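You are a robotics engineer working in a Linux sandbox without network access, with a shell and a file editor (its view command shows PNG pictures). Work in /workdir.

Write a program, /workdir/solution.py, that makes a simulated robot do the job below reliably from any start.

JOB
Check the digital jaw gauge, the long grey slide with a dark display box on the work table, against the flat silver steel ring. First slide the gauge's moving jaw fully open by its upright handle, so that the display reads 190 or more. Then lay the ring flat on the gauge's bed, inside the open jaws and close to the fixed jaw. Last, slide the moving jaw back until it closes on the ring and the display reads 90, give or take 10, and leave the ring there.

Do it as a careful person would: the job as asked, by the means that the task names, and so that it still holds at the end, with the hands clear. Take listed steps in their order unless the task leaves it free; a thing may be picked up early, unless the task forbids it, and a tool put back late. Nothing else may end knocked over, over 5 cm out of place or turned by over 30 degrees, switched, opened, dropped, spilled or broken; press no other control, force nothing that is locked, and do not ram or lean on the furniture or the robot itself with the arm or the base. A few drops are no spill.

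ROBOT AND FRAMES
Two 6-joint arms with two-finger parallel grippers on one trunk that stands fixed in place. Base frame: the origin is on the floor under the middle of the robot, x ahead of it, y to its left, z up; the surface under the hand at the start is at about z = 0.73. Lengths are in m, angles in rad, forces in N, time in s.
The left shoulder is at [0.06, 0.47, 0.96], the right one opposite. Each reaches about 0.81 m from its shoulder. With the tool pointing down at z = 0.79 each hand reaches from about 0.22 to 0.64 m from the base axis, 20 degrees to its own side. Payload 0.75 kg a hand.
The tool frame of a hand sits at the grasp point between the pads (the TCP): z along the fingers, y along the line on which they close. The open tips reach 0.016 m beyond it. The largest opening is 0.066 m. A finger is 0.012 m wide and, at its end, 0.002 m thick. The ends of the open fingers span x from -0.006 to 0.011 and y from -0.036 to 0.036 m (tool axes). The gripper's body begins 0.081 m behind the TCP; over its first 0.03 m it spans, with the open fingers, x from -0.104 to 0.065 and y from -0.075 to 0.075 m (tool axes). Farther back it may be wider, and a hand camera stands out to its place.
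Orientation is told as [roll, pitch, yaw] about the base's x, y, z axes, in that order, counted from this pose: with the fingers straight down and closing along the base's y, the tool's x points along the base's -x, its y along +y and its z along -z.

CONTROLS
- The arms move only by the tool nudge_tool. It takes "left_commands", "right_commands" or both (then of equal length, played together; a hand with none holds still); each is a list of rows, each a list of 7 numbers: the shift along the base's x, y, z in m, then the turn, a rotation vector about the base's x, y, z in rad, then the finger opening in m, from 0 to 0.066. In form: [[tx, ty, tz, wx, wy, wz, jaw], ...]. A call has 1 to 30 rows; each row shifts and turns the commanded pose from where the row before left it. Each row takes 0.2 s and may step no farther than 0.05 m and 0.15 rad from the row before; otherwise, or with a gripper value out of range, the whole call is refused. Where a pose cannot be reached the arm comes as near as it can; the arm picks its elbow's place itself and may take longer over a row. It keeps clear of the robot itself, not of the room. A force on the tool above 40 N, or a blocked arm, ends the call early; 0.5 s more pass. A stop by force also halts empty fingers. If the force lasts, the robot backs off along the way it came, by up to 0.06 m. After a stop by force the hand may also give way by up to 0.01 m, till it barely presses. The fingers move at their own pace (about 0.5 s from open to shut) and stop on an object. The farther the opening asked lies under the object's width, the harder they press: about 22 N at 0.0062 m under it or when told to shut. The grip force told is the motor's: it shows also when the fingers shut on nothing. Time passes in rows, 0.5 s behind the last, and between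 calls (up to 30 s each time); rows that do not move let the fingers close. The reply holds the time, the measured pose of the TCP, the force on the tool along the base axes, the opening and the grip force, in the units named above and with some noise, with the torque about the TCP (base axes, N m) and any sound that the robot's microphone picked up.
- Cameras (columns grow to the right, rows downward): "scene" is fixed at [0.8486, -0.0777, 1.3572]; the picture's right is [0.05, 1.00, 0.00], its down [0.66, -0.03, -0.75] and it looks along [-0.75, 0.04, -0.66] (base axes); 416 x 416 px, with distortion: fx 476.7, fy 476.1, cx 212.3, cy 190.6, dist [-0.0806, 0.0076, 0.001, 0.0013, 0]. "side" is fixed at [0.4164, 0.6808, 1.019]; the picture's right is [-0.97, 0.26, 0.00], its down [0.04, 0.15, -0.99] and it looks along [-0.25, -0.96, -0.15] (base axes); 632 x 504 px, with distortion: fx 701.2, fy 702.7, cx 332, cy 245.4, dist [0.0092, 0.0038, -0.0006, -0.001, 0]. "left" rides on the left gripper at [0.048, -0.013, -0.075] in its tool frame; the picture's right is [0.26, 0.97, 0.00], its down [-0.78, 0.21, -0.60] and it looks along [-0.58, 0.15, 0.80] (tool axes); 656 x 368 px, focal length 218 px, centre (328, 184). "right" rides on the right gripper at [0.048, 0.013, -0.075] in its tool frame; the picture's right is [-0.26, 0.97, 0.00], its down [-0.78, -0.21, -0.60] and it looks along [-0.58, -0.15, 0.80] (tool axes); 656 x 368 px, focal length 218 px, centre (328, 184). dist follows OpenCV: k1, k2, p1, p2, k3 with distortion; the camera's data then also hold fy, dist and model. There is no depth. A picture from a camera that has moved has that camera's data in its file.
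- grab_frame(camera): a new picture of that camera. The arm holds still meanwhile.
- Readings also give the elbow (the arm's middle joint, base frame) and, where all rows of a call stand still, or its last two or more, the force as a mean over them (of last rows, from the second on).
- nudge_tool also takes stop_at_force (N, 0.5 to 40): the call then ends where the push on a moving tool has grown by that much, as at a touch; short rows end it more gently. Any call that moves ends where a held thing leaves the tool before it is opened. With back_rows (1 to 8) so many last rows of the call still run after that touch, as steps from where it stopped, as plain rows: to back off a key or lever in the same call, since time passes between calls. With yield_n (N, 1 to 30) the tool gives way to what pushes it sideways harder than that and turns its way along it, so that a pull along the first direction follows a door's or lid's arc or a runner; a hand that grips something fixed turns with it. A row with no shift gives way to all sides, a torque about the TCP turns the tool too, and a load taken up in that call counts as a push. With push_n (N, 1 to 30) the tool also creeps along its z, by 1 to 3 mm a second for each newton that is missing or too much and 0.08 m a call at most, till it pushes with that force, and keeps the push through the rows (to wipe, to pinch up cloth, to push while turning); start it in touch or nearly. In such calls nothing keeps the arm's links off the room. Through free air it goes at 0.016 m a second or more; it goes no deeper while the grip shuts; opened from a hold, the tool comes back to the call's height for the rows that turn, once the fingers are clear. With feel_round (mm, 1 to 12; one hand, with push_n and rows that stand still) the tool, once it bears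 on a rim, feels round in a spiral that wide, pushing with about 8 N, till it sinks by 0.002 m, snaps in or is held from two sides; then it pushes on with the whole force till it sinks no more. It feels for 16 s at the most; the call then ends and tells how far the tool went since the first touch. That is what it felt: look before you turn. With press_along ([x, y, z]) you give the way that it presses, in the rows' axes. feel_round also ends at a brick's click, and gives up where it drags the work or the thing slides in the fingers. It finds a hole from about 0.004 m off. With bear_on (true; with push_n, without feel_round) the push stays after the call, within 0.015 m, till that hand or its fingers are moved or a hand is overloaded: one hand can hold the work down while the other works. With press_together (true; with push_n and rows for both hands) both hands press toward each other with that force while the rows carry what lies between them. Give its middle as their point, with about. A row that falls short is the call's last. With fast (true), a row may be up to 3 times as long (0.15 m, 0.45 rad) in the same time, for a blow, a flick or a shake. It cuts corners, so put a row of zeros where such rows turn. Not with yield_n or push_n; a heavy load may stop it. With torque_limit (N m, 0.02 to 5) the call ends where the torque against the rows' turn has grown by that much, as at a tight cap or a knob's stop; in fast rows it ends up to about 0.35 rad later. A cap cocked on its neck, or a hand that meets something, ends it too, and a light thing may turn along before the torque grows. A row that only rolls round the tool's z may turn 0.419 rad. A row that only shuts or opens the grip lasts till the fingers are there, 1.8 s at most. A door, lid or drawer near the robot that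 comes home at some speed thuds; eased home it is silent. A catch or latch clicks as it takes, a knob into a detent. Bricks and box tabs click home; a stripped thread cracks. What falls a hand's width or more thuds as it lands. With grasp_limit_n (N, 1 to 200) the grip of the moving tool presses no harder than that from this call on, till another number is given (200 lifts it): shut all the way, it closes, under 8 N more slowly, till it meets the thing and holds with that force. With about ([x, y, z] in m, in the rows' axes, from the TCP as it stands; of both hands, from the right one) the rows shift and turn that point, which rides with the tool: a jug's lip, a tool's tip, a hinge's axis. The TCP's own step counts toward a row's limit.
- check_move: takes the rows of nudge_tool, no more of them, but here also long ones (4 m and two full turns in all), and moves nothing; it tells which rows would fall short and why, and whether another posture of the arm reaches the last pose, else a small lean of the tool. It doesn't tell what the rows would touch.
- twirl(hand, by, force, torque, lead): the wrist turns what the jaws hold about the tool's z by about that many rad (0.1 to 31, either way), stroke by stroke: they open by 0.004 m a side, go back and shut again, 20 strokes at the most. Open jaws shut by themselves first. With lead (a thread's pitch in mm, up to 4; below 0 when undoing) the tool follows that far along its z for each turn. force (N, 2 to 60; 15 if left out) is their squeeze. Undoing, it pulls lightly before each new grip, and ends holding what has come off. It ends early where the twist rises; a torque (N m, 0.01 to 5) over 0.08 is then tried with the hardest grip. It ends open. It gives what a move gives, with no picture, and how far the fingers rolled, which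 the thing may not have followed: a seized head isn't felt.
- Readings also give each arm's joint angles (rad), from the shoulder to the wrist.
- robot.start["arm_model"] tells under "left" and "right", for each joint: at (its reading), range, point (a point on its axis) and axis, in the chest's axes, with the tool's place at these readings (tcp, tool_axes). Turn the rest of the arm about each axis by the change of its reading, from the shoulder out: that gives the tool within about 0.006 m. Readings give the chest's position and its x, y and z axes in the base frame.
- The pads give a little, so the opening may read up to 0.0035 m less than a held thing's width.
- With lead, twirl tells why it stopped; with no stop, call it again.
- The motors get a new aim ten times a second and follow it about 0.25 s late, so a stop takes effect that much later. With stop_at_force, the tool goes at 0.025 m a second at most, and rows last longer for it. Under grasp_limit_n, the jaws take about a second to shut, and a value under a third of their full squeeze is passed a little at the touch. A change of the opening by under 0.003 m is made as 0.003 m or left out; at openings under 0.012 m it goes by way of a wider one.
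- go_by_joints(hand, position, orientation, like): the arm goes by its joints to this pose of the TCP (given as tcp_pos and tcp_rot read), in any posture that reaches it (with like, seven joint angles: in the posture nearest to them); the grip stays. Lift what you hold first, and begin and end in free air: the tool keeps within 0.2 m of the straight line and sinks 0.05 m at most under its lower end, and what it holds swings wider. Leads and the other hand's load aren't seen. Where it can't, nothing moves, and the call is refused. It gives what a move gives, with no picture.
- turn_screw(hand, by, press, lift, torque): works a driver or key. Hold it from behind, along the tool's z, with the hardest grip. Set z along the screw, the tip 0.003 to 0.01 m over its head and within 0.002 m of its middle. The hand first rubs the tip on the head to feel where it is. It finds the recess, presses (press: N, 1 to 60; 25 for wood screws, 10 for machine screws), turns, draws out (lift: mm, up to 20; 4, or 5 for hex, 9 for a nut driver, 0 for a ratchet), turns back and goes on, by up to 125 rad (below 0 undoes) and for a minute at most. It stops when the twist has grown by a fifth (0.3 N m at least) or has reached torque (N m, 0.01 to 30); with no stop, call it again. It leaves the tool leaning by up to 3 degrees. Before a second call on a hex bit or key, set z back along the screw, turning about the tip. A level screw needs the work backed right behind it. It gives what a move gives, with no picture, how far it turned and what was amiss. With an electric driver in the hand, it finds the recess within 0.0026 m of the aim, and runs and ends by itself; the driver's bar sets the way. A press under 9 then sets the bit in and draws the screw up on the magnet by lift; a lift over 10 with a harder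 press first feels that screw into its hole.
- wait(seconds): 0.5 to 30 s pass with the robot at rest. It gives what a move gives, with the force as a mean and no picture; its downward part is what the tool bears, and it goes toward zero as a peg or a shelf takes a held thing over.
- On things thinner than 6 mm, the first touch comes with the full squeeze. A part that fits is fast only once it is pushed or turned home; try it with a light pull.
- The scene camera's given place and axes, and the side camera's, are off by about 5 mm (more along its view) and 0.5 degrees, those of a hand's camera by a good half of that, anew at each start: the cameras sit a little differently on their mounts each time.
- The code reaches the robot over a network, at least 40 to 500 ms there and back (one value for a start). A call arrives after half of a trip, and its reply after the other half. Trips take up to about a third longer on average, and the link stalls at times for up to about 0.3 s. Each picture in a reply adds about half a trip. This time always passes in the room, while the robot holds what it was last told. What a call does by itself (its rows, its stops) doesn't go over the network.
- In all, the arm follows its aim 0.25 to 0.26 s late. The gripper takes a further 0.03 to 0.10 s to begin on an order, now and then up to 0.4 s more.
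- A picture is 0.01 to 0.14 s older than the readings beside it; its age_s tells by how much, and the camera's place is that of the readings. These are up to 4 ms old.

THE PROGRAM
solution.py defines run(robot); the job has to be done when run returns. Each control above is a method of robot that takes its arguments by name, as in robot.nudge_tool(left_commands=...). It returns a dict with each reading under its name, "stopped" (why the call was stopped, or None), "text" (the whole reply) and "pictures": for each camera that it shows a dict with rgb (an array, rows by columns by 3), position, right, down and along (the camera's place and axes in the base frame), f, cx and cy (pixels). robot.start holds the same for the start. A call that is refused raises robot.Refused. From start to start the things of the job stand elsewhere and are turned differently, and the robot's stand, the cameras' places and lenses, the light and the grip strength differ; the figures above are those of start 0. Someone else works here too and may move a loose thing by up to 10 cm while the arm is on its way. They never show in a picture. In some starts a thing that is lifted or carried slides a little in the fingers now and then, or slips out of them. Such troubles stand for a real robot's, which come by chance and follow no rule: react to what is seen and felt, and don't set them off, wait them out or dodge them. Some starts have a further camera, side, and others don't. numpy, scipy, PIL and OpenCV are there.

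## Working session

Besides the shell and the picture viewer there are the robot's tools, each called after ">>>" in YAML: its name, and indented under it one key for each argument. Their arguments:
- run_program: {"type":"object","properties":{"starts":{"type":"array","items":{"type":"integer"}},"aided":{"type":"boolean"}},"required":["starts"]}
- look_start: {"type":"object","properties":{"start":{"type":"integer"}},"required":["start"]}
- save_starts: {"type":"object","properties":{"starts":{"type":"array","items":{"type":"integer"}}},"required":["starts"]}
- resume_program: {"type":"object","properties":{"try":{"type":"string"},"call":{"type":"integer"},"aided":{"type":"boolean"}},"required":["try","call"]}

Start 0 reads:
time_s: 0.0
left_tcp_pos: [0.3323, 0.1215, 1.0179]
left_tcp_rot: [0.01, 0.01, 0.0]
left_wrist_force: [0.3, -0.5, -1.0]
left_ft_torque: [0.1, 0.03, -0.02]
left_width: 0.066
left_finger_force: 0.0
left_joint angles: [0.906, 0.3, 0.0, 1.309, 0.002, 1.546, 0.904]
left_elbow: [0.149, 0.3559, 1.229]
right_tcp_pos: [0.4142, -0.2186, 0.9769]
right_tcp_rot: [-0.007, 0.007, 0.003]
right_wrist_force: [0.3, -0.1, 0.3]
right_ft_torque: [0.01, 0.02, 0.01]
right_width: 0.066
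right_finger_force: 0.1
right_joint angles: [0.618, 0.284, 0.0, 1.47, -0.002, 1.398, 0.614]
right_elbow: [0.1751, -0.388, 1.231]
chest position: [0.0001, 0.0, 0.9599]
chest axes: [[1.0, 0.0004, 0.0], [-0.0004, 1.0, 0.0], [0.0, 0.0, 1.0]]
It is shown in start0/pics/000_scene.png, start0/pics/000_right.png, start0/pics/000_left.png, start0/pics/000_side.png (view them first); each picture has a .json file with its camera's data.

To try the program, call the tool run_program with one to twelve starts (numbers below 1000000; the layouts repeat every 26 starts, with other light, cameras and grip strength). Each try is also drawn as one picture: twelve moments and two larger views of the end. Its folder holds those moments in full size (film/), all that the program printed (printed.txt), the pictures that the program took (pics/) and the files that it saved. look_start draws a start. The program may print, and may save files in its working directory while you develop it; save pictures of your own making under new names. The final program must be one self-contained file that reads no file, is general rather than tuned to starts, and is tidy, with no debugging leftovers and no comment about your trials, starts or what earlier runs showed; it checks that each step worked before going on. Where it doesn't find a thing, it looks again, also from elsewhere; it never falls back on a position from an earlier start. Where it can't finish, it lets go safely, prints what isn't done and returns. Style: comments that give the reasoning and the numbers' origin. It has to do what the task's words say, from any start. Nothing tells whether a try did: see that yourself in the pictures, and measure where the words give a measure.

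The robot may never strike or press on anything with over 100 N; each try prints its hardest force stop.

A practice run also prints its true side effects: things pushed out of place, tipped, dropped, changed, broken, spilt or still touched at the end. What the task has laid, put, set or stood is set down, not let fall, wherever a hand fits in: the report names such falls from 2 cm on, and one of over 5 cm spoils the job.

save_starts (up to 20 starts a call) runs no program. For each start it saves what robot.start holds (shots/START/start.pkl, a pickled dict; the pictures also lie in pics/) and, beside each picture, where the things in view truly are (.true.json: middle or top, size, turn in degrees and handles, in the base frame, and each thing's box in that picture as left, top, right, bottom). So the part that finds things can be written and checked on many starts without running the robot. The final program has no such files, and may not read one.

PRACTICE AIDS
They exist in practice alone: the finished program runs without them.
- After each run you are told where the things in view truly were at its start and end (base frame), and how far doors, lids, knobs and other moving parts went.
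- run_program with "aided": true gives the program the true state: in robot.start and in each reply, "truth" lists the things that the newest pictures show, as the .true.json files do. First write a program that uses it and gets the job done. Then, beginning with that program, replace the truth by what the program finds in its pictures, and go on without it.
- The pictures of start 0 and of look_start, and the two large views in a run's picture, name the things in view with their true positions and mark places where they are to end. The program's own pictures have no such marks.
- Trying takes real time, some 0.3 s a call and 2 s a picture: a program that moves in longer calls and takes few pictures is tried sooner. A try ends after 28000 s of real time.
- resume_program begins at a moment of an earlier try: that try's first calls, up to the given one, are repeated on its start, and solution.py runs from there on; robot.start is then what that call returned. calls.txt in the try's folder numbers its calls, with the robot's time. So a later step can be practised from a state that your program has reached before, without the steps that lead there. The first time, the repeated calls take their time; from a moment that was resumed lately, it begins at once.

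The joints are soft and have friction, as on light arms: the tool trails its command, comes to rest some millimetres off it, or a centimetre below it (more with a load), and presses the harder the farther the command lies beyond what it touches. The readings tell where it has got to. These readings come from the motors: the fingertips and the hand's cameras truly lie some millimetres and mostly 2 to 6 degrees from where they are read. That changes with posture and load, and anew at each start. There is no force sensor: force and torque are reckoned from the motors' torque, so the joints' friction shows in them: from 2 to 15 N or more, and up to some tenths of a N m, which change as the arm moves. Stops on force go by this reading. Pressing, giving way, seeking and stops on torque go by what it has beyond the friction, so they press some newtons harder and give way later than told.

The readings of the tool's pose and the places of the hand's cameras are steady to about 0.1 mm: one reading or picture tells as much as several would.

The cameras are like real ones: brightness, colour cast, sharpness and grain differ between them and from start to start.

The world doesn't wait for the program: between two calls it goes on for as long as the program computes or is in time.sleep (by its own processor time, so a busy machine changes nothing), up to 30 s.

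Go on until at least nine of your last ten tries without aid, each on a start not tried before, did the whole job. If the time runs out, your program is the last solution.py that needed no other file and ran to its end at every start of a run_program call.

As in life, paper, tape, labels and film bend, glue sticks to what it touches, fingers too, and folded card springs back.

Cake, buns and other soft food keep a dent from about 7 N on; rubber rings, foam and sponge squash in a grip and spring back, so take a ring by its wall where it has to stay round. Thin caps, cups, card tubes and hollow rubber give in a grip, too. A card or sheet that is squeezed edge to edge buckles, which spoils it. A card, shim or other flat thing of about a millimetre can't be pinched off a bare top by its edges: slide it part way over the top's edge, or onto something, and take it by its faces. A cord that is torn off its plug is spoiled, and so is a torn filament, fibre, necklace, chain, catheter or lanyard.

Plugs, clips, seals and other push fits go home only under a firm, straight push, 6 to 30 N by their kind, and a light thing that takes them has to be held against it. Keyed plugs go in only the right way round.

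```bash
cd /workdir; ls -laR . | head -50; cat start0/pics/*.json
```

```text
.:
total 16
drwxr-xr-x  4 agent agent 4096 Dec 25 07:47 .
drwxr-xr-x 22 root  root  4096 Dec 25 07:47 ..
drwxr-xr-x  2 agent agent 4096 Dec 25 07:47 pics
drwxr-xr-x  3 agent agent 4096 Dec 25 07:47 start0

./pics:
total 8
drwxr-xr-x 2 agent agent 4096 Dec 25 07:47 .
drwxr-xr-x 4 agent agent 4096 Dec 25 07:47 ..

./start0:
total 12
drwxr-xr-x 3 agent agent 4096 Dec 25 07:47 .
drwxr-xr-x 4 agent agent 4096 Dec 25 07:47 ..
drwxr-xr-x 2 agent agent 4096 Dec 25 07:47 pics

./start0/pics:
total 1372
drwxr-xr-x 2 agent agent   4096 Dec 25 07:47 .
drwxr-xr-x 3 agent agent   4096 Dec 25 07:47 ..
-rw-r--r-- 1 agent agent    195 Jan  1  1970 000_left.json
-rw-r--r-- 1 agent agent 342319 Jan  1  1970 000_left.png
-rw-r--r-- 1 agent agent    200 Jan  1  1970 000_right.json
-rw-r--r-- 1 agent agent 310177 Jan  1  1970 000_right.png
-rw-r--r-- 1 agent agent    275 Jan  1  1970 000_scene.json
-rw-r--r-- 1 agent agent 237918 Jan  1  1970 000_scene.png
-rw-r--r-- 1 agent agent    274 Jan  1  1970 000_side.json
-rw-r--r-- 1 agent agent 483064 Jan  1  1970 000_side.png
{"position": [0.2848, 0.1076, 1.0931], "right": [-0.2546, 0.967, 0.0124], "down": [0.7824, 0.1984, 0.5904], "along": [0.5684, 0.16, -0.8071], "f": 217.7, "cx": 328.0, "cy": 184.0, "age_s": 0.039}{"position": [0.3664, -0.2054, 1.0511], "right": [0.2539, 0.9672, -0.0088], "down": [0.7813, -0.1997, 0.5914], "along": [0.5703, -0.157, -0.8063], "f": 217.7, "cx": 328.0, "cy": 184.0, "age_s": 0.047}{"position": [0.8486, -0.0777, 1.3572], "right": [0.0518, 0.9987, 0.0], "down": [0.6596, -0.0342, -0.7509], "along": [-0.7498, 0.0389, -0.6605], "f": 476.7, "cx": 212.3, "cy": 190.6, "fy": 476.1, "dist": [-0.0806, 0.0076, 0.001, 0.0013, 0], "model": "radial", "age_s":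 0.102}{"position": [0.4164, 0.6808, 1.019], "right": [-0.9663, 0.2575, 0.0], "down": [0.039, 0.1462, -0.9885], "along": [-0.2545, -0.9552, -0.1513], "f": 701.2, "cx": 332.0, "cy": 245.4, "fy": 702.7, "dist": [0.0092, 0.0038, -0.0006, -0.001, 0], "model": "radial", "age_s": 0.127}
```

View /workdir/start0/pics/000_scene.png

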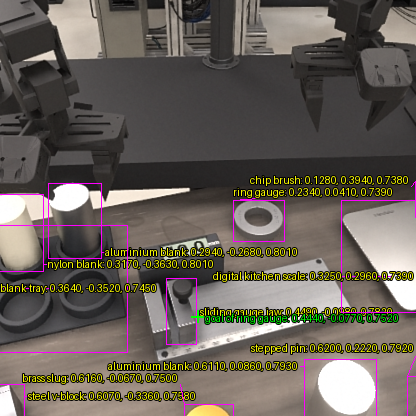

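View /workdir/start0/pics/000_right.png

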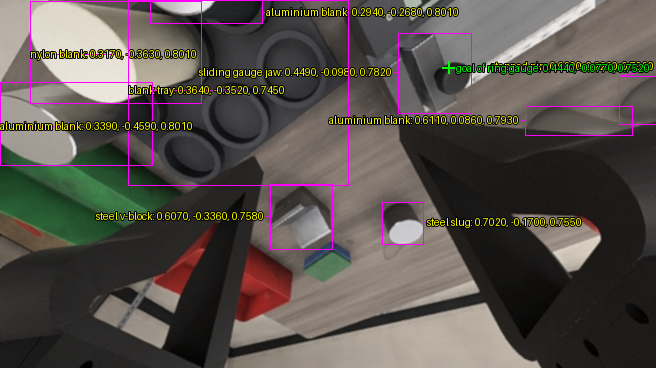

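View /workdir/start0/pics/000_left.png

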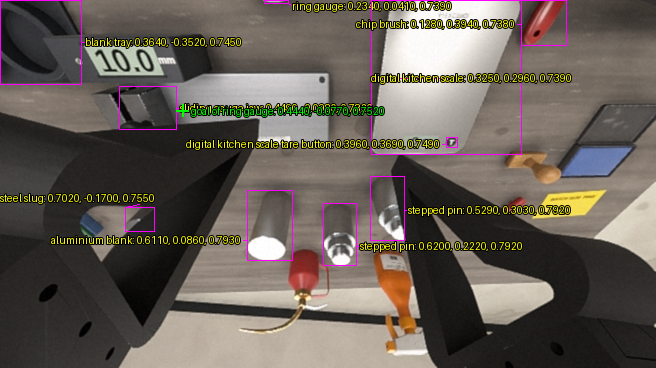

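View /workdir/start0/pics/000_side.png

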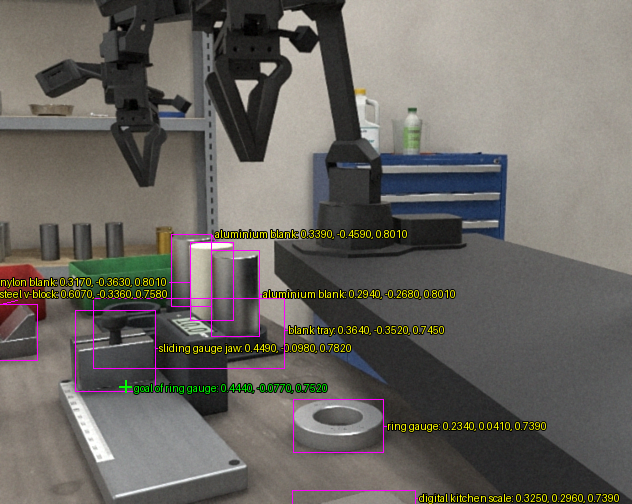

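>>> save_starts:
  starts: [0,1,2,3,4,5,6,7,8,9,10,11,12]

```text
shots/0: start.pkl, pics/000_scene.true.json, pics/000_right.true.json, pics/000_left.true.json, pics/000_side.true.json
shots/1: start.pkl, pics/000_scene.true.json, pics/000_right.true.json, pics/000_left.true.json, pics/000_side.true.json
shots/2: start.pkl, pics/000_scene.true.json, pics/000_right.true.json, pics/000_left.true.json, pics/000_side.true.json
shots/3: start.pkl, pics/000_scene.true.json, pics/000_right.true.json, pics/000_left.true.json, pics/000_side.true.json
shots/4: start.pkl, pics/000_scene.true.json, pics/000_right.true.json, pics/000_left.true.json, pics/000_side.true.json
shots/5: start.pkl, pics/000_scene.true.json, pics/000_right.true.json, pics/000_left.true.json, pics/000_side.true.json
shots/6: start.pkl, pics/000_scene.true.json, pics/000_right.true.json, pics/000_left.true.json, pics/000_side.true.json
shots/7: start.pkl, pics/000_scene.true.json, pics/000_right.true.json, pics/000_left.true.json, pics/000_side.true.json
shots/8: start.pkl, pics/000_scene.true.json, pics/000_right.true.json, pics/000_left.true.json, pics/000_side.true.json
shots/9: start.pkl, pics/000_scene.true.json, pics/000_right.true.json, pics/000_left.true.json, pics/000_side.true.json
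shots/10: start.pkl, pics/000_scene.true.json, pics/000_right.true.json, pics/000_left.true.json, pics/000_side.true.json
shots/11: start.pkl, pics/000_scene.true.json, pics/000_right.true.json, pics/000_left.true.json, pics/000_side.true.json
shots/12: start.pkl, pics/000_scene.true.json, pics/000_right.true.json, pics/000_left.true.json, pics/000_side.true.json
```

```bash
cd /workdir; ls -la shots/0 shots/0/pics; cat shots/0/pics/000_scene.true.json; echo; python3 -c "
import pickle
s=pickle.load(open('shots/0/start.pkl','rb'))
for k,v in s.items():
    if k=='pictures':
        for c,p in v.items(): print(c,{a:(b if a!='rgb' else b.shape) for a,b in p.items()})
    else: print(k,repr(v))
"; nproc; free -g; python3 -V; pip list 2>/dev/null
```

```text
shots/0:
total 2872
drwxr-xr-x  3 agent agent    4096 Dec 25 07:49 .
drwxr-xr-x 15 agent agent    4096 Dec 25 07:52 ..
drwxr-xr-x  2 agent agent    4096 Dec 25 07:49 pics
-rw-r--r--  1 agent agent 2928440 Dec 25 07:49 start.pkl

shots/0/pics:
total 1372
drwxr-xr-x 2 agent agent   4096 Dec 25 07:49 .
drwxr-xr-x 3 agent agent   4096 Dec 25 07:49 ..
-rw-r--r-- 1 agent agent    195 Jan  1  1970 000_left.json
-rw-r--r-- 1 agent agent 333577 Jan  1  1970 000_left.png
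-rw-r--r-- 1 agent agent   2678 Jan  1  1970 000_left.true.json
-rw-r--r-- 1 agent agent    200 Jan  1  1970 000_right.json
-rw-r--r-- 1 agent agent 302326 Jan  1  1970 000_right.png
-rw-r--r-- 1 agent agent   2652 Jan  1  1970 000_right.true.json
-rw-r--r-- 1 agent agent    275 Jan  1  1970 000_scene.json
-rw-r--r-- 1 agent agent 220265 Jan  1  1970 000_scene.png
-rw-r--r-- 1 agent agent   2720 Jan  1  1970 000_scene.true.json
-rw-r--r-- 1 agent agent    274 Jan  1  1970 000_side.json
-rw-r--r-- 1 agent agent 499957 Jan  1  1970 000_side.png
-rw-r--r-- 1 agent agent   2632 Jan  1  1970 000_side.true.json
{"time_s": 0.0, "things": [{"name": "sliding gauge jaw", "centre": [0.449, -0.098, 0.782], "handles": [[0.448, -0.094, 0.827]], "moves": "slides", "axis": [0.23, -0.97, 0.0], "now": 0.19, "shut_open": [0.0, 0.2], "box": [166, 278, 196, 344]}, {"name": "ring gauge", "centre": [0.234, 0.041, 0.739], "size": [0.09, 0.09, 0.018], "yaw": -1.0, "tilt": 0, "foot_top_z": [0.73, 0.748], "box": [233, 200, 284, 241]}, {"name": "jaw gauge bed", "top": [0.441, -0.067, 0.752], "size": [0.1, 0.09], "yaw": 103.0}, {"name": "aluminium blank", "centre": [0.294, -0.268, 0.801], "size": [0.064, 0.064, 0.127], "yaw": 90.0, "tilt": 0, "foot_top_z": [0.738, 0.865], "box": [48, 183, 101, 258]}, {"name": "nylon blank", "centre": [0.317, -0.363, 0.801], "size": [0.064, 0.064, 0.127], "yaw": 90.0, "tilt": 0, "foot_top_z": [0.738, 0.865], "box": [-18, 194, 43, 271]}, {"name": "blank tray", "centre": [0.364, -0.352, 0.745], "size": [0.3, 0.2, 0.03], "yaw": 103.0, "tilt": 0, "foot_top_z": [0.73, 0.76], "box": [-17, 225, 127, 352]}, {"name": "aluminium blank", "centre": [0.339, -0.459, 0.801], "size": [0.064, 0.064, 0.127], "yaw": 90.0, "tilt": 0, "foot_top_z": [0.738, 0.865]}, {"name": "steel v-block",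 "centre": [0.607, -0.336, 0.758], "size": [0.07, 0.08, 0.057], "yaw": 107.0, "tilt": 0, "foot_top_z": [0.73, 0.787], "box": [-14, 384, 24, 418]}, {"name": "digital kitchen scale", "centre": [0.325, 0.296, 0.739], "size": [0.17, 0.22, 0.018], "yaw": 103.0, "tilt": 0, "foot_top_z": [0.73, 0.748], "box": [341, 200, 443, 312]}, {"name": "brass slug", "centre": [0.616, -0.067, 0.75], "size": [0.064, 0.064, 0.04], "yaw": 90.0, "tilt": 0, "foot_top_z": [0.73, 0.77], "box": [184, 404, 233, 421]}, {"name": "stepped pin", "centre": [0.529, 0.303, 0.792], "size": [0.064, 0.064, 0.125], "yaw": 90.0, "tilt": 0, "foot_top_z": [0.73, 0.855]}, {"name": "aluminium blank", "centre": [0.611, 0.086, 0.793], "size": [0.064, 0.064, 0.127], "yaw": 90.0, "tilt": 0, "foot_top_z": [0.73, 0.857], "box": [304, 359, 376, 420]}, {"name": "digital kitchen scale tare button", "centre": [0.396, 0.369, 0.749], "handles": [[0.396, 0.369, 0.751]], "moves": "slides", "axis": [0.0, 0.0, -1.0], "now": -0.0, "shut_open": [0.0, 0.002]}, {"name": "steel slug", "centre": [0.702, -0.17, 0.755], "size": [0.064, 0.064, 0.05], "yaw": 90.0, "tilt": 0, "foot_top_z": [0.73, 0.78]}, {"name": "stepped pin", "centre": [0.62, 0.222, 0.792], "size": [0.064, 0.064, 0.125], "yaw": 90.0, "tilt": 0, "foot_top_z": [0.73, 0.855], "box": [407, 376, 440, 418]}, {"name": "chip brush", "centre": [0.128, 0.394, 0.738], "size": [0.22, 0.051, 0.017], "yaw": -177.0, "tilt": 0, "foot_top_z": [0.73, 0.747], "handles": [[0.192, 0.397, 0.738]], "box": [415, 181, 443, 217]}]}
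stopped None
text 'time_s: 0.0\nleft_tcp_pos: [0.3323, 0.1215, 1.0179]\nleft_tcp_rot: [0.01, 0.01, 0.0]\nleft_wrist_force: [0.3, -0.5, -1.0]\nleft_ft_torque: [0.1, 0.03, -0.02]\nleft_width: 0.066\nleft_finger_force: 0.0\nleft_joint angles: [0.906, 0.3, 0.0, 1.309, 0.002, 1.546, 0.904]\nleft_elbow: [0.149, 0.3559, 1.229]\nright_tcp_pos: [0.4142, -0.2186, 0.9769]\nright_tcp_rot: [-0.007, 0.007, 0.003]\nright_wrist_force: [0.3, -0.1, 0.3]\nright_ft_torque: [0.01, 0.02, 0.01]\nright_width: 0.066\nright_finger_force: 0.1\nright_joint angles: [0.618, 0.284, 0.0, 1.47, -0.002, 1.398, 0.614]\nright_elbow: [0.1751, -0.388, 1.231]\nchest position: [0.0001, 0.0, 0.9599]\nchest axes: [[1.0, 0.0004, 0.0], [-0.0004, 1.0, 0.0], [0.0, 0.0, 1.0]]'
time_s 0.0
left_tcp_pos [0.3323, 0.1215, 1.0179]
left_tcp_rot [0.01, 0.01, 0.0]
left_wrist_force [0.3, -0.5, -1.0]
left_ft_torque [0.1, 0.03, -0.02]
left_width 0.066
left_finger_force 0.0
left_joint angles [0.906, 0.3, 0.0, 1.309, 0.002, 1.546, 0.904]
left_elbow [0.149, 0.3559, 1.229]
right_tcp_pos [0.4142, -0.2186, 0.9769]
right_tcp_rot [-0.007, 0.007, 0.003]
right_wrist_force [0.3, -0.1, 0.3]
right_ft_torque [0.01, 0.02, 0.01]
right_width 0.066
right_finger_force 0.1
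right_joint angles [0.618, 0.284, 0.0, 1.47, -0.002, 1.398, 0.614]
right_elbow [0.1751, -0.388, 1.231]
chest position [0.0001, 0.0, 0.9599]
chest axes [[1.0, 0.0004, 0.0], [-0.0004, 1.0, 0.0], [0.0, 0.0, 1.0]]
scene {'position': array([ 0.8486, -0.0777,  1.3572]), 'right': array([0.0518, 0.9987, 0.    ]), 'down': array([ 0.6596, -0.0342, -0.7509]), 'along': array([-0.7498,  0.0389, -0.6605]), 'f': 476.7, 'cx': 212.3, 'cy': 190.6, 'fy': 476.1, 'dist': array([-0.0806,  0.0076,  0.001 ,  0.0013,  0.    ]), 'model': 'radial', 'age_s': 0.102, 'rgb': (416, 416, 3)}
right {'position': array([ 0.3664, -0.2054,  1.0511]), 'right': array([ 0.2539,  0.9672, -0.0088]), 'down': array([ 0.7813, -0.1997,  0.5914]), 'along': array([ 0.5703, -0.157 , -0.8063]), 'f': 217.7, 'cx': 328.0, 'cy': 184.0, 'age_s': 0.047, 'rgb': (368, 656, 3)}
left {'position': array([0.2848, 0.1076, 1.0931]), 'right': array([-0.2546,  0.967 ,  0.0124]), 'down': array([0.7824, 0.1984, 0.5904]), 'along': array([ 0.5684,  0.16  , -0.8071]), 'f': 217.7, 'cx': 328.0, 'cy': 184.0, 'age_s': 0.039, 'rgb': (368, 656, 3)}
side {'position': array([0.4164, 0.6808, 1.019 ]), 'right': array([-0.9663,  0.2575,  0.    ]), 'down': array([ 0.039 ,  0.1462, -0.9885]), 'along': array([-0.2545, -0.9552, -0.1513]), 'f': 701.2, 'cx': 332.0, 'cy': 245.4, 'fy': 702.7, 'dist': array([ 0.0092,  0.0038, -0.0006, -0.001 ,  0.    ]), 'model': 'radial', 'age_s': 0.127, 'rgb': (504, 632, 3)}
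arm_model {'left': {'at': [0.90652, 0.29932, 0.0, 1.30987, 0.00209, 1.54671, 0.9046], 'range': [[-3.05433, 3.05433], [-1.81514, 1.22173], [0.0, 0.0], [0.03491, 3.10669], [-3.05433, 3.05433], [-1.8326, 2.19911], [-3.05433, 3.05433]], 'point': [[0.06, 0.47, -0.048], [0.06, 0.47, 0.0], [0.06, 0.47, 0.0], [0.1496, 0.3555, 0.2691], [0.2728, 0.1982, 0.2614], [0.3344, 0.1195, 0.2576], [0.3333, 0.1205, 0.1528]], 'axis': [[0.0, 0.0, -1.0], [0.7874, 0.6164, 0.0], [0.0, 0.0, 0.0], [0.7874, 0.6164, 0.0], [-0.616, 0.7868, 0.0384], [0.7874, 0.6165, -0.0021], [0.0105, -0.0099, 0.9999]], 'slides': [False, False, False, False, False, False, False], 'tcp': [0.3324, 0.1215, 0.0579], 'tool_axes': [[-1.0, 0.001, 0.0097], [0.0011, 1.0, 0.0099], [-0.0097, 0.0099, -0.9999]]}, 'right': {'at': [0.61732, 0.28431, 0.0, 1.47027, -0.00105, 1.39783, 0.61418], 'range': [[-3.05433, 3.05433], [-1.81514, 1.22173], [0.0, 0.0], [0.03491, 3.10669], [-3.05433, 3.05433], [-1.8326, 2.19911], [-3.05433, 3.05433]], 'point': [[0.06, -0.47, -0.0481], [0.06, -0.47, 0.0], [0.06, -0.47, 0.0], [0.1752, -0.3882, 0.2713], [0.3355, -0.2744, 0.2347], [0.4157, -0.2175, 0.2165], [0.4149, -0.2182, 0.1117]], 'axis': [[0.0, 0.0, 1.0], [-0.5789, 0.8154, 0.0], [0.0, 0.0, 0.0], [-0.5789, 0.8154, 0.0], [0.8017, 0.5692, -0.1827], [-0.5791, 0.8153, -0.0011], [-0.0081, -0.0071, -0.9999]], 'slides': [False, False, False, False, False, False, False], 'tcp': [0.4142, -0.2189, 0.0167], 'tool_axes': [[-1.0, -0.0025, 0.0073], [-0.0026, 1.0, -0.007], [-0.0073, -0.0071, -0.9999]]}}
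2
               total        used        free      shared  buff/cache   available
Mem:               3           0           3           0           0           3
Swap:              0           0           0
Python 3.13.15
```

>>> save_starts:
  starts: [13,14,15,16,17,18,19,20,21,22,23,24,25]

```text
shots/13: start.pkl, pics/000_scene.true.json, pics/000_right.true.json, pics/000_left.true.json, pics/000_side.true.json
shots/14: start.pkl, pics/000_scene.true.json, pics/000_right.true.json, pics/000_left.true.json, pics/000_side.true.json
shots/15: start.pkl, pics/000_scene.true.json, pics/000_right.true.json, pics/000_left.true.json, pics/000_side.true.json
shots/16: start.pkl, pics/000_scene.true.json, pics/000_right.true.json, pics/000_left.true.json, pics/000_side.true.json
shots/17: start.pkl, pics/000_scene.true.json, pics/000_right.true.json, pics/000_left.true.json, pics/000_side.true.json
shots/18: start.pkl, pics/000_scene.true.json, pics/000_right.true.json, pics/000_left.true.json, pics/000_side.true.json
shots/19: start.pkl, pics/000_scene.true.json, pics/000_right.true.json, pics/000_left.true.json, pics/000_side.true.json
shots/20: start.pkl, pics/000_scene.true.json, pics/000_right.true.json, pics/000_left.true.json, pics/000_side.true.json
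shots/21: start.pkl, pics/000_scene.true.json, pics/000_right.true.json, pics/000_left.true.json, pics/000_side.true.json
shots/22: start.pkl, pics/000_scene.true.json, pics/000_right.true.json, pics/000_left.true.json, pics/000_side.true.json
shots/23: start.pkl, pics/000_scene.true.json, pics/000_right.true.json, pics/000_left.true.json, pics/000_side.true.json
shots/24: start.pkl, pics/000_scene.true.json, pics/000_right.true.json, pics/000_left.true.json, pics/000_side.true.json
shots/25: start.pkl, pics/000_scene.true.json, pics/000_right.true.json, pics/000_left.true.json, pics/000_side.true.json
```

```bash
cd /workdir; python3 -c "
import numpy, scipy, cv2, PIL; print(numpy.__version__, scipy.__version__, cv2.__version__, PIL.__version__)
import pkgutil; print([m.name for m in pkgutil.iter_modules() if 'site-packages' in str(m.module_finder)])"
```

```text
2.3.5 1.16.1 4.12.0 12.3.0
['OpenGL', 'PIL', 'absl', 'etils', 'fsspec', 'glfw', 'importlib_resources', 'mujoco', 'numpy', 'scipy', 'typing_extensions', 'zipp']
```

```bash
cd /workdir; mkdir -p dev; cat > dev/overview.py <<'E'
import pickle, json, numpy as np, cv2, glob, os
rows=[]
for i in range(26):
    s=pickle.load(open(f'shots/{i}/start.pkl','rb'))
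    T={}
    for f in glob.glob(f'shots/{i}/pics/*.true.json'):
        for t in json.load(open(f))['things']:
            T.setdefault(t['name'],t)
    j=T.get('sliding gauge jaw',{}); r=T.get('ring gauge',{}); b=T.get('jaw gauge bed',{})
    print(i,list(s['pictures']), s['pictures']['scene']['rgb'].shape, round(s['pictures']['scene']['f']), s['pictures']['scene']['position'], s['pictures']['scene']['along'])
    print('   jaw',j.get('centre'),j.get('handles'),j.get('axis'),j.get('now'),j.get('shut_open'),'ring',r.get('centre'),r.get('size'),'bed',b.get('top'),b.get('size'),b.get('yaw'))
    print('   ',s['left_tcp_pos'],s['right_tcp_pos'],s['chest position'],s['chest axes'][0])
    im=s['pictures']['scene']['rgb']
    im=cv2.resize(im,(480,480*im.shape[0]//im.shape[1]))
    c=np.zeros((480,480,3),np.uint8); c[:im.shape[0]]=im[:480]
    cv2.putText(c,str(i),(5,25),0,0.8,(255,255,0),2)
    rows.append(c)
for k in range(3):
    r=rows[k*9:k*9+9]; r+= [np.zeros_like(rows[0])]*(9-len(r))
    cv2.imwrite(f'dev/ov{k}.png',np.vstack([np.hstack(r[a*3:a*3+3]) for a in range(3)])[...,::-1])
E
python3 dev/overview.py
```

```text
0 ['scene', 'right', 'left', 'side'] (416, 416, 3) 477 [ 0.8486 -0.0777  1.3572] [-0.7498  0.0389 -0.6605]
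   jaw [0.449, -0.098, 0.782] [[0.448, -0.094, 0.827]] [0.23, -0.97, 0.0] 0.19 [0.0, 0.2] ring [0.234, 0.041, 0.739] [0.09, 0.09, 0.018] bed [0.441, -0.067, 0.752] [0.1, 0.09] 103.0
    [0.3323, 0.1215, 1.0179] [0.4142, -0.2186, 0.9769] [0.0001, 0.0, 0.9599] [1.0, 0.0004, 0.0]
1 ['scene', 'right', 'left', 'side'] (416, 416, 3) 450 [ 0.8003 -0.4518  1.4502] [-0.5264  0.3892 -0.7559]
   jaw [0.549, -0.248, 0.782] [[0.548, -0.244, 0.827]] [0.23, -0.97, 0.0] 0.19 [0.0, 0.2] ring [0.313, -0.145, 0.739] [0.09, 0.09, 0.018] bed [0.541, -0.217, 0.752] [0.1, 0.09] 103.0
    [0.3511, 0.0461, 0.9712] [0.4314, -0.3407, 1.035] [-0.0001, -0.0001, 0.96] [1.0, 0.0, 0.0]
2 ['scene', 'right', 'left', 'side'] (416, 416, 3) 534 [0.6693 0.3762 1.4124] [-0.4448 -0.5762 -0.6857]
   jaw [0.499, -0.148, 0.782] [[0.498, -0.144, 0.827]] [0.23, -0.97, 0.0] 0.19 [0.0, 0.2] ring [0.304, -0.074, 0.739] [0.09, 0.09, 0.018] bed [0.491, -0.117, 0.752] [0.1, 0.09] 103.0
    [0.3369, 0.108, 0.9967] [0.3529, -0.2239, 0.9859] [0.0, -0.0001, 0.9598] [1.0, 0.0004, 0.0]
3 ['scene', 'right', 'left', 'side'] (416, 416, 3) 462 [ 0.7612 -0.3115  1.4604] [-0.5278  0.3415 -0.7777]
   jaw [0.499, -0.148, 0.782] [[0.498, -0.144, 0.827]] [0.23, -0.97, 0.0] 0.19 [0.0, 0.2] ring [0.274, -0.126, 0.739] [0.09, 0.09, 0.018] bed [0.491, -0.117, 0.752] [0.1, 0.09] 103.0
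    [0.3439, 0.0851, 0.9821] [0.4056, -0.2637, 1.042] [-0.0, 0.0, 0.9601] [1.0, 0.0, 0.0]
4 ['scene', 'right', 'left', 'side'] (416, 416, 3) 546 [1.1768 0.1685 1.5849] [-0.7126 -0.2774 -0.6445]
   jaw [0.549, -0.248, 0.782] [[0.548, -0.244, 0.827]] [0.23, -0.97, 0.0] 0.19 [0.0, 0.2] ring [0.299, -0.12, 0.739] [0.09, 0.09, 0.018] bed [0.541, -0.217, 0.752] [0.1, 0.09] 103.0
    [0.2895, 0.0207, 1.0445] [0.418, -0.3331, 1.0317] [-0.0002, -0.0, 0.9599] [1.0, 0.0, 0.0]
5 ['scene', 'right', 'left', 'side'] (416, 416, 3) 483 [0.7522 0.6341 1.3199] [-0.625  -0.4781 -0.6171]
   jaw [0.457, 0.318, 0.782] [[0.454, 0.321, 0.827]] [0.85, -0.53, 0.0] 0.19 [0.0, 0.2] ring [0.221, 0.237, 0.739] [0.09, 0.09, 0.018] bed [0.43, 0.335, 0.752] [0.1, 0.09] 148.0
    [0.3423, 0.4656, 0.9686] [0.2837, 0.0555, 0.9291] [-0.0001, 0.0001, 0.96] [1.0, 0.0, 0.0]
6 ['scene', 'right', 'left', 'side'] (416, 416, 3) 470 [ 0.711  -0.1609  1.4717] [-0.5252  0.2818 -0.803 ]
   jaw [0.449, -0.048, 0.782] [[0.448, -0.044, 0.827]] [0.23, -0.97, 0.0] 0.19 [0.0, 0.2] ring [0.273, 0.02, 0.739] [0.09, 0.09, 0.018] bed [0.441, -0.017, 0.752] [0.1, 0.09] 103.0
    [0.3897, 0.1517, 0.9816] [0.385, -0.1623, 0.9822] [0.0001, 0.0001, 0.96] [1.0, 0.0, 0.0]
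7 ['scene', 'right', 'left', 'side'] (416, 416, 3) 546 [ 1.0803 -0.2624  1.7288] [-0.6197  0.2192 -0.7536]
   jaw [0.549, -0.148, 0.782] [[0.548, -0.144, 0.827]] [0.23, -0.97, 0.0] 0.19 [0.0, 0.2] ring [0.276, -0.038, 0.739] [0.09, 0.09, 0.018] bed [0.541, -0.117, 0.752] [0.1, 0.09] 103.0
    [0.3322, 0.1221, 1.0228] [0.3541, -0.2228, 1.0532] [-0.0, -0.0001, 0.96] [1.0, 0.0004, 0.0]
8 ['scene', 'right', 'left', 'side'] (416, 416, 3) 521 [0.8727 0.0839 1.3193] [-0.7809 -0.1045 -0.6159]
   jaw [0.449, -0.048, 0.782] [[0.448, -0.044, 0.827]] [0.23, -0.97, 0.0] 0.19 [0.0, 0.2] ring [0.267, 0.037, 0.739] [0.09, 0.09, 0.018] bed [0.441, -0.017, 0.752] [0.1, 0.09] 103.0
    [0.3237, 0.1446, 1.0319] [0.3294, -0.1298, 1.0477] [0.0001, -0.0, 0.96] [1.0, 0.0, 0.0]
9 ['scene', 'right', 'left', 'side'] (416, 416, 3) 546 [0.6534 0.2892 1.544 ] [-0.3237 -0.4542 -0.83  ]
   jaw [0.549, -0.148, 0.782] [[0.548, -0.144, 0.827]] [0.23, -0.97, 0.0] 0.19 [0.0, 0.2] ring [0.304, -0.012, 0.739] [0.09, 0.09, 0.018] bed [0.541, -0.117, 0.752] [0.1, 0.09] 103.0
    [0.3292, 0.131, 0.9945] [0.3682, -0.197, 0.9869] [0.0, -0.0, 0.9599] [1.0, 0.0, 0.0]
10 ['scene', 'right', 'left', 'side'] (416, 416, 3) 546 [1.18   0.2503 1.5005] [-0.7829 -0.2611 -0.5647]
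   jaw [0.499, -0.098, 0.782] [[0.498, -0.094, 0.827]] [0.23, -0.97, 0.0] 0.19 [0.0, 0.2] ring [0.244, -0.061, 0.739] [0.09, 0.09, 0.018] bed [0.491, -0.067, 0.752] [0.1, 0.09] 103.0
    [0.4069, 0.0971, 0.9538] [0.3666, -0.2012, 1.0365] [-0.0001, -0.0, 0.9601] [1.0, 0.0004, 0.0]
11 ['scene', 'right', 'left', 'side'] (416, 416, 3) 538 [0.9549 0.1069 1.3025] [-0.7725 -0.2562 -0.581 ]
   jaw [0.549, -0.148, 0.782] [[0.548, -0.144, 0.827]] [0.23, -0.97, 0.0] 0.19 [0.0, 0.2] ring [0.305, -0.086, 0.739] [0.09, 0.09, 0.018] bed [0.541, -0.117, 0.752] [0.1, 0.09] 103.0
    [0.3464, 0.0742, 1.033] [0.4194, -0.2756, 1.0083] [0.0, -0.0001, 0.9601] [1.0, 0.0, 0.0]
12 ['scene', 'right', 'left', 'side'] (416, 416, 3) 477 [ 0.8065 -0.2662  1.4139] [-0.5887  0.337  -0.7347]
   jaw [0.499, -0.098, 0.782] [[0.498, -0.094, 0.827]] [0.23, -0.97, 0.0] 0.19 [0.0, 0.2] ring [0.311, -0.013, 0.739] [0.09, 0.09, 0.018] bed [0.491, -0.067, 0.752] [0.1, 0.09] 103.0
    [0.3914, 0.1464, 0.9684] [0.3177, -0.1562, 1.0341] [0.0, 0.0, 0.9601] [1.0, 0.0, 0.0]
13 ['scene', 'right', 'left', 'side'] (416, 416, 3) 546 [ 0.9553 -0.1145  1.7986] [-0.5872  0.0053 -0.8094]
   jaw [0.499, -0.148, 0.782] [[0.498, -0.144, 0.827]] [0.23, -0.97, 0.0] 0.19 [0.0, 0.2] ring [0.222, -0.045, 0.739] [0.09, 0.09, 0.018] bed [0.491, -0.117, 0.752] [0.1, 0.09] 103.0
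    [0.2755, 0.0905, 1.0533] [0.3916, -0.3045, 1.0068] [0.0001, 0.0002, 0.9601] [1.0, 0.0, 0.0]
14 ['scene', 'right', 'left', 'side'] (416, 416, 3) 448 [ 0.792  -0.3661  1.4329] [-0.5826  0.343  -0.7368]
   jaw [0.499, -0.198, 0.782] [[0.498, -0.194, 0.827]] [0.23, -0.97, 0.0] 0.19 [0.0, 0.2] ring [0.252, -0.099, 0.739] [0.09, 0.09, 0.018] bed [0.491, -0.167, 0.752] [0.1, 0.09] 103.0
    [0.2895, 0.018, 1.0614] [0.3492, -0.2715, 1.0129] [0.0002, -0.0002, 0.9601] [1.0, 0.0, 0.0]
15 ['scene', 'right', 'left', 'side'] (416, 416, 3) 484 [0.8048 0.2969 1.3125] [-0.5965 -0.6015 -0.5313]
   jaw [0.549, -0.248, 0.782] [[0.548, -0.244, 0.827]] [0.23, -0.97, 0.0] 0.19 [0.0, 0.2] ring [0.294, -0.151, 0.739] [0.09, 0.09, 0.018] bed [0.541, -0.217, 0.752] [0.1, 0.09] 103.0
    [0.2859, 0.0478, 1.0465] [0.3674, -0.3748, 1.0488] [0.0, 0.0001, 0.9601] [1.0, 0.0, 0.0]
16 ['scene', 'right', 'left', 'side'] (416, 416, 3) 540 [-0.0673 -0.3283  1.483 ] [ 0.5321  0.4749 -0.7009]
   jaw [0.499, -0.098, 0.782] [[0.498, -0.094, 0.827]] [0.23, -0.97, 0.0] 0.19 [0.0, 0.2] ring [0.316, 0.004, 0.739] [0.09, 0.09, 0.018] bed [0.491, -0.067, 0.752] [0.1, 0.09] 103.0
    [0.3295, 0.1308, 1.0393] [0.3742, -0.1873, 1.025] [-0.0, 0.0, 0.96] [1.0, 0.0004, 0.0]
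17 ['scene', 'right', 'left', 'side'] (416, 416, 3) 546 [1.1048 0.3657 1.5593] [-0.7354 -0.3178 -0.5985]
   jaw [0.449, -0.048, 0.782] [[0.448, -0.044, 0.827]] [0.23, -0.97, 0.0] 0.19 [0.0, 0.2] ring [0.241, -0.004, 0.739] [0.09, 0.09, 0.018] bed [0.441, -0.017, 0.752] [0.1, 0.09] 103.0
    [0.3658, 0.2029, 1.0251] [0.2778, -0.0827, 1.0564] [-0.0001, -0.0001, 0.96] [1.0, 0.0, 0.0]
18 ['scene', 'right', 'left', 'side'] (416, 416, 3) 482 [ 0.9151 -0.0413  1.4095] [-0.7046 -0.0531 -0.7076]
   jaw [0.549, -0.148, 0.782] [[0.548, -0.144, 0.827]] [0.23, -0.97, 0.0] 0.19 [0.0, 0.2] ring [0.329, -0.129, 0.739] [0.09, 0.09, 0.018] bed [0.541, -0.117, 0.752] [0.1, 0.09] 103.0
    [0.3452, 0.0791, 1.0027] [0.4356, -0.2429, 0.9547] [-0.0, -0.0001, 0.9601] [1.0, 0.0, 0.0]
19 ['scene', 'right', 'left', 'side'] (416, 416, 3) 490 [0.9147 0.0241 1.3377] [-0.7707 -0.0056 -0.6371]
   jaw [0.499, -0.048, 0.782] [[0.498, -0.044, 0.827]] [0.23, -0.97, 0.0] 0.19 [0.0, 0.2] ring [0.287, 0.035, 0.739] [0.09, 0.09, 0.018] bed [0.491, -0.017, 0.752] [0.1, 0.09] 103.0
    [0.3273, 0.1339, 0.9961] [0.3295, -0.1293, 1.0254] [-0.0, -0.0001, 0.9601] [1.0, 0.0, 0.0]
20 ['scene', 'right', 'left', 'side'] (416, 416, 3) 436 [ 0.8012 -0.0672  1.5176] [-0.5498  0.1199 -0.8267]
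   jaw [0.549, -0.098, 0.782] [[0.548, -0.094, 0.827]] [0.23, -0.97, 0.0] 0.19 [0.0, 0.2] ring [0.308, -0.026, 0.739] [0.09, 0.09, 0.018] bed [0.541, -0.067, 0.752] [0.1, 0.09] 103.0
    [0.3204, 0.1509, 1.0405] [0.3634, -0.2079, 1.005] [0.0001, 0.0, 0.9601] [1.0, 0.0004, 0.0]
21 ['scene', 'right', 'left', 'side'] (416, 416, 3) 498 [0.9139 0.0486 1.4202] [-0.7046 -0.1186 -0.6997]
   jaw [0.549, -0.148, 0.782] [[0.548, -0.144, 0.827]] [0.23, -0.97, 0.0] 0.19 [0.0, 0.2] ring [0.301, -0.042, 0.739] [0.09, 0.09, 0.018] bed [0.541, -0.117, 0.752] [0.1, 0.09] 103.0
    [0.3911, 0.1464, 0.9689] [0.3786, -0.2398, 1.0001] [0.0001, 0.0001, 0.96] [1.0, 0.0, 0.0]
22 ['scene', 'right', 'left', 'side'] (416, 416, 3) 530 [0.7747 0.1341 1.436 ] [-0.6576 -0.2048 -0.725 ]
   jaw [0.449, -0.098, 0.782] [[0.448, -0.094, 0.827]] [0.23, -0.97, 0.0] 0.19 [0.0, 0.2] ring [0.245, -0.008, 0.739] [0.09, 0.09, 0.018] bed [0.441, -0.067, 0.752] [0.1, 0.09] 103.0
    [0.3995, 0.1228, 0.9598] [0.3175, -0.157, 1.0572] [-0.0001, -0.0001, 0.9599] [1.0, 0.0, 0.0]
23 ['scene', 'right', 'left', 'side'] (416, 416, 3) 546 [0.6624 0.842  1.4749] [-0.3591 -0.7825 -0.5087]
   jaw [0.449, -0.098, 0.782] [[0.448, -0.094, 0.827]] [0.23, -0.97, 0.0] 0.19 [0.0, 0.2] ring [0.253, -0.032, 0.739] [0.09, 0.09, 0.018] bed [0.441, -0.067, 0.752] [0.1, 0.09] 103.0
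    [0.343, 0.0872, 1.0141] [0.322, -0.1481, 1.0534] [0.0001, 0.0, 0.9599] [1.0, 0.0, 0.0]
24 ['scene', 'right', 'left', 'side'] (416, 416, 3) 486 [ 0.8693 -0.1197  1.3478] [-0.7376  0.1858 -0.6491]
   jaw [0.449, -0.098, 0.782] [[0.448, -0.094, 0.827]] [0.23, -0.97, 0.0] 0.19 [0.0, 0.2] ring [0.27, 0.062, 0.739] [0.09, 0.09, 0.018] bed [0.441, -0.067, 0.752] [0.1, 0.09] 103.0
    [0.3766, 0.1819, 0.9929] [0.3228, -0.1452, 1.0198] [0.0002, 0.0, 0.9601] [1.0, 0.0, 0.0]
25 ['scene', 'right', 'left', 'side'] (416, 416, 3) 469 [ 0.8873 -0.2105  1.3808] [-0.7227  0.1106 -0.6823]
   jaw [0.499, -0.198, 0.782] [[0.498, -0.194, 0.827]] [0.23, -0.97, 0.0] 0.19 [0.0, 0.2] ring [0.268, -0.159, 0.739] [0.09, 0.09, 0.018] bed [0.491, -0.167, 0.752] [0.1, 0.09] 103.0
    [0.2887, 0.0273, 1.0483] [0.3734, -0.2919, 0.9668] [-0.0001, -0.0001, 0.96] [1.0, 0.0, 0.0]
```

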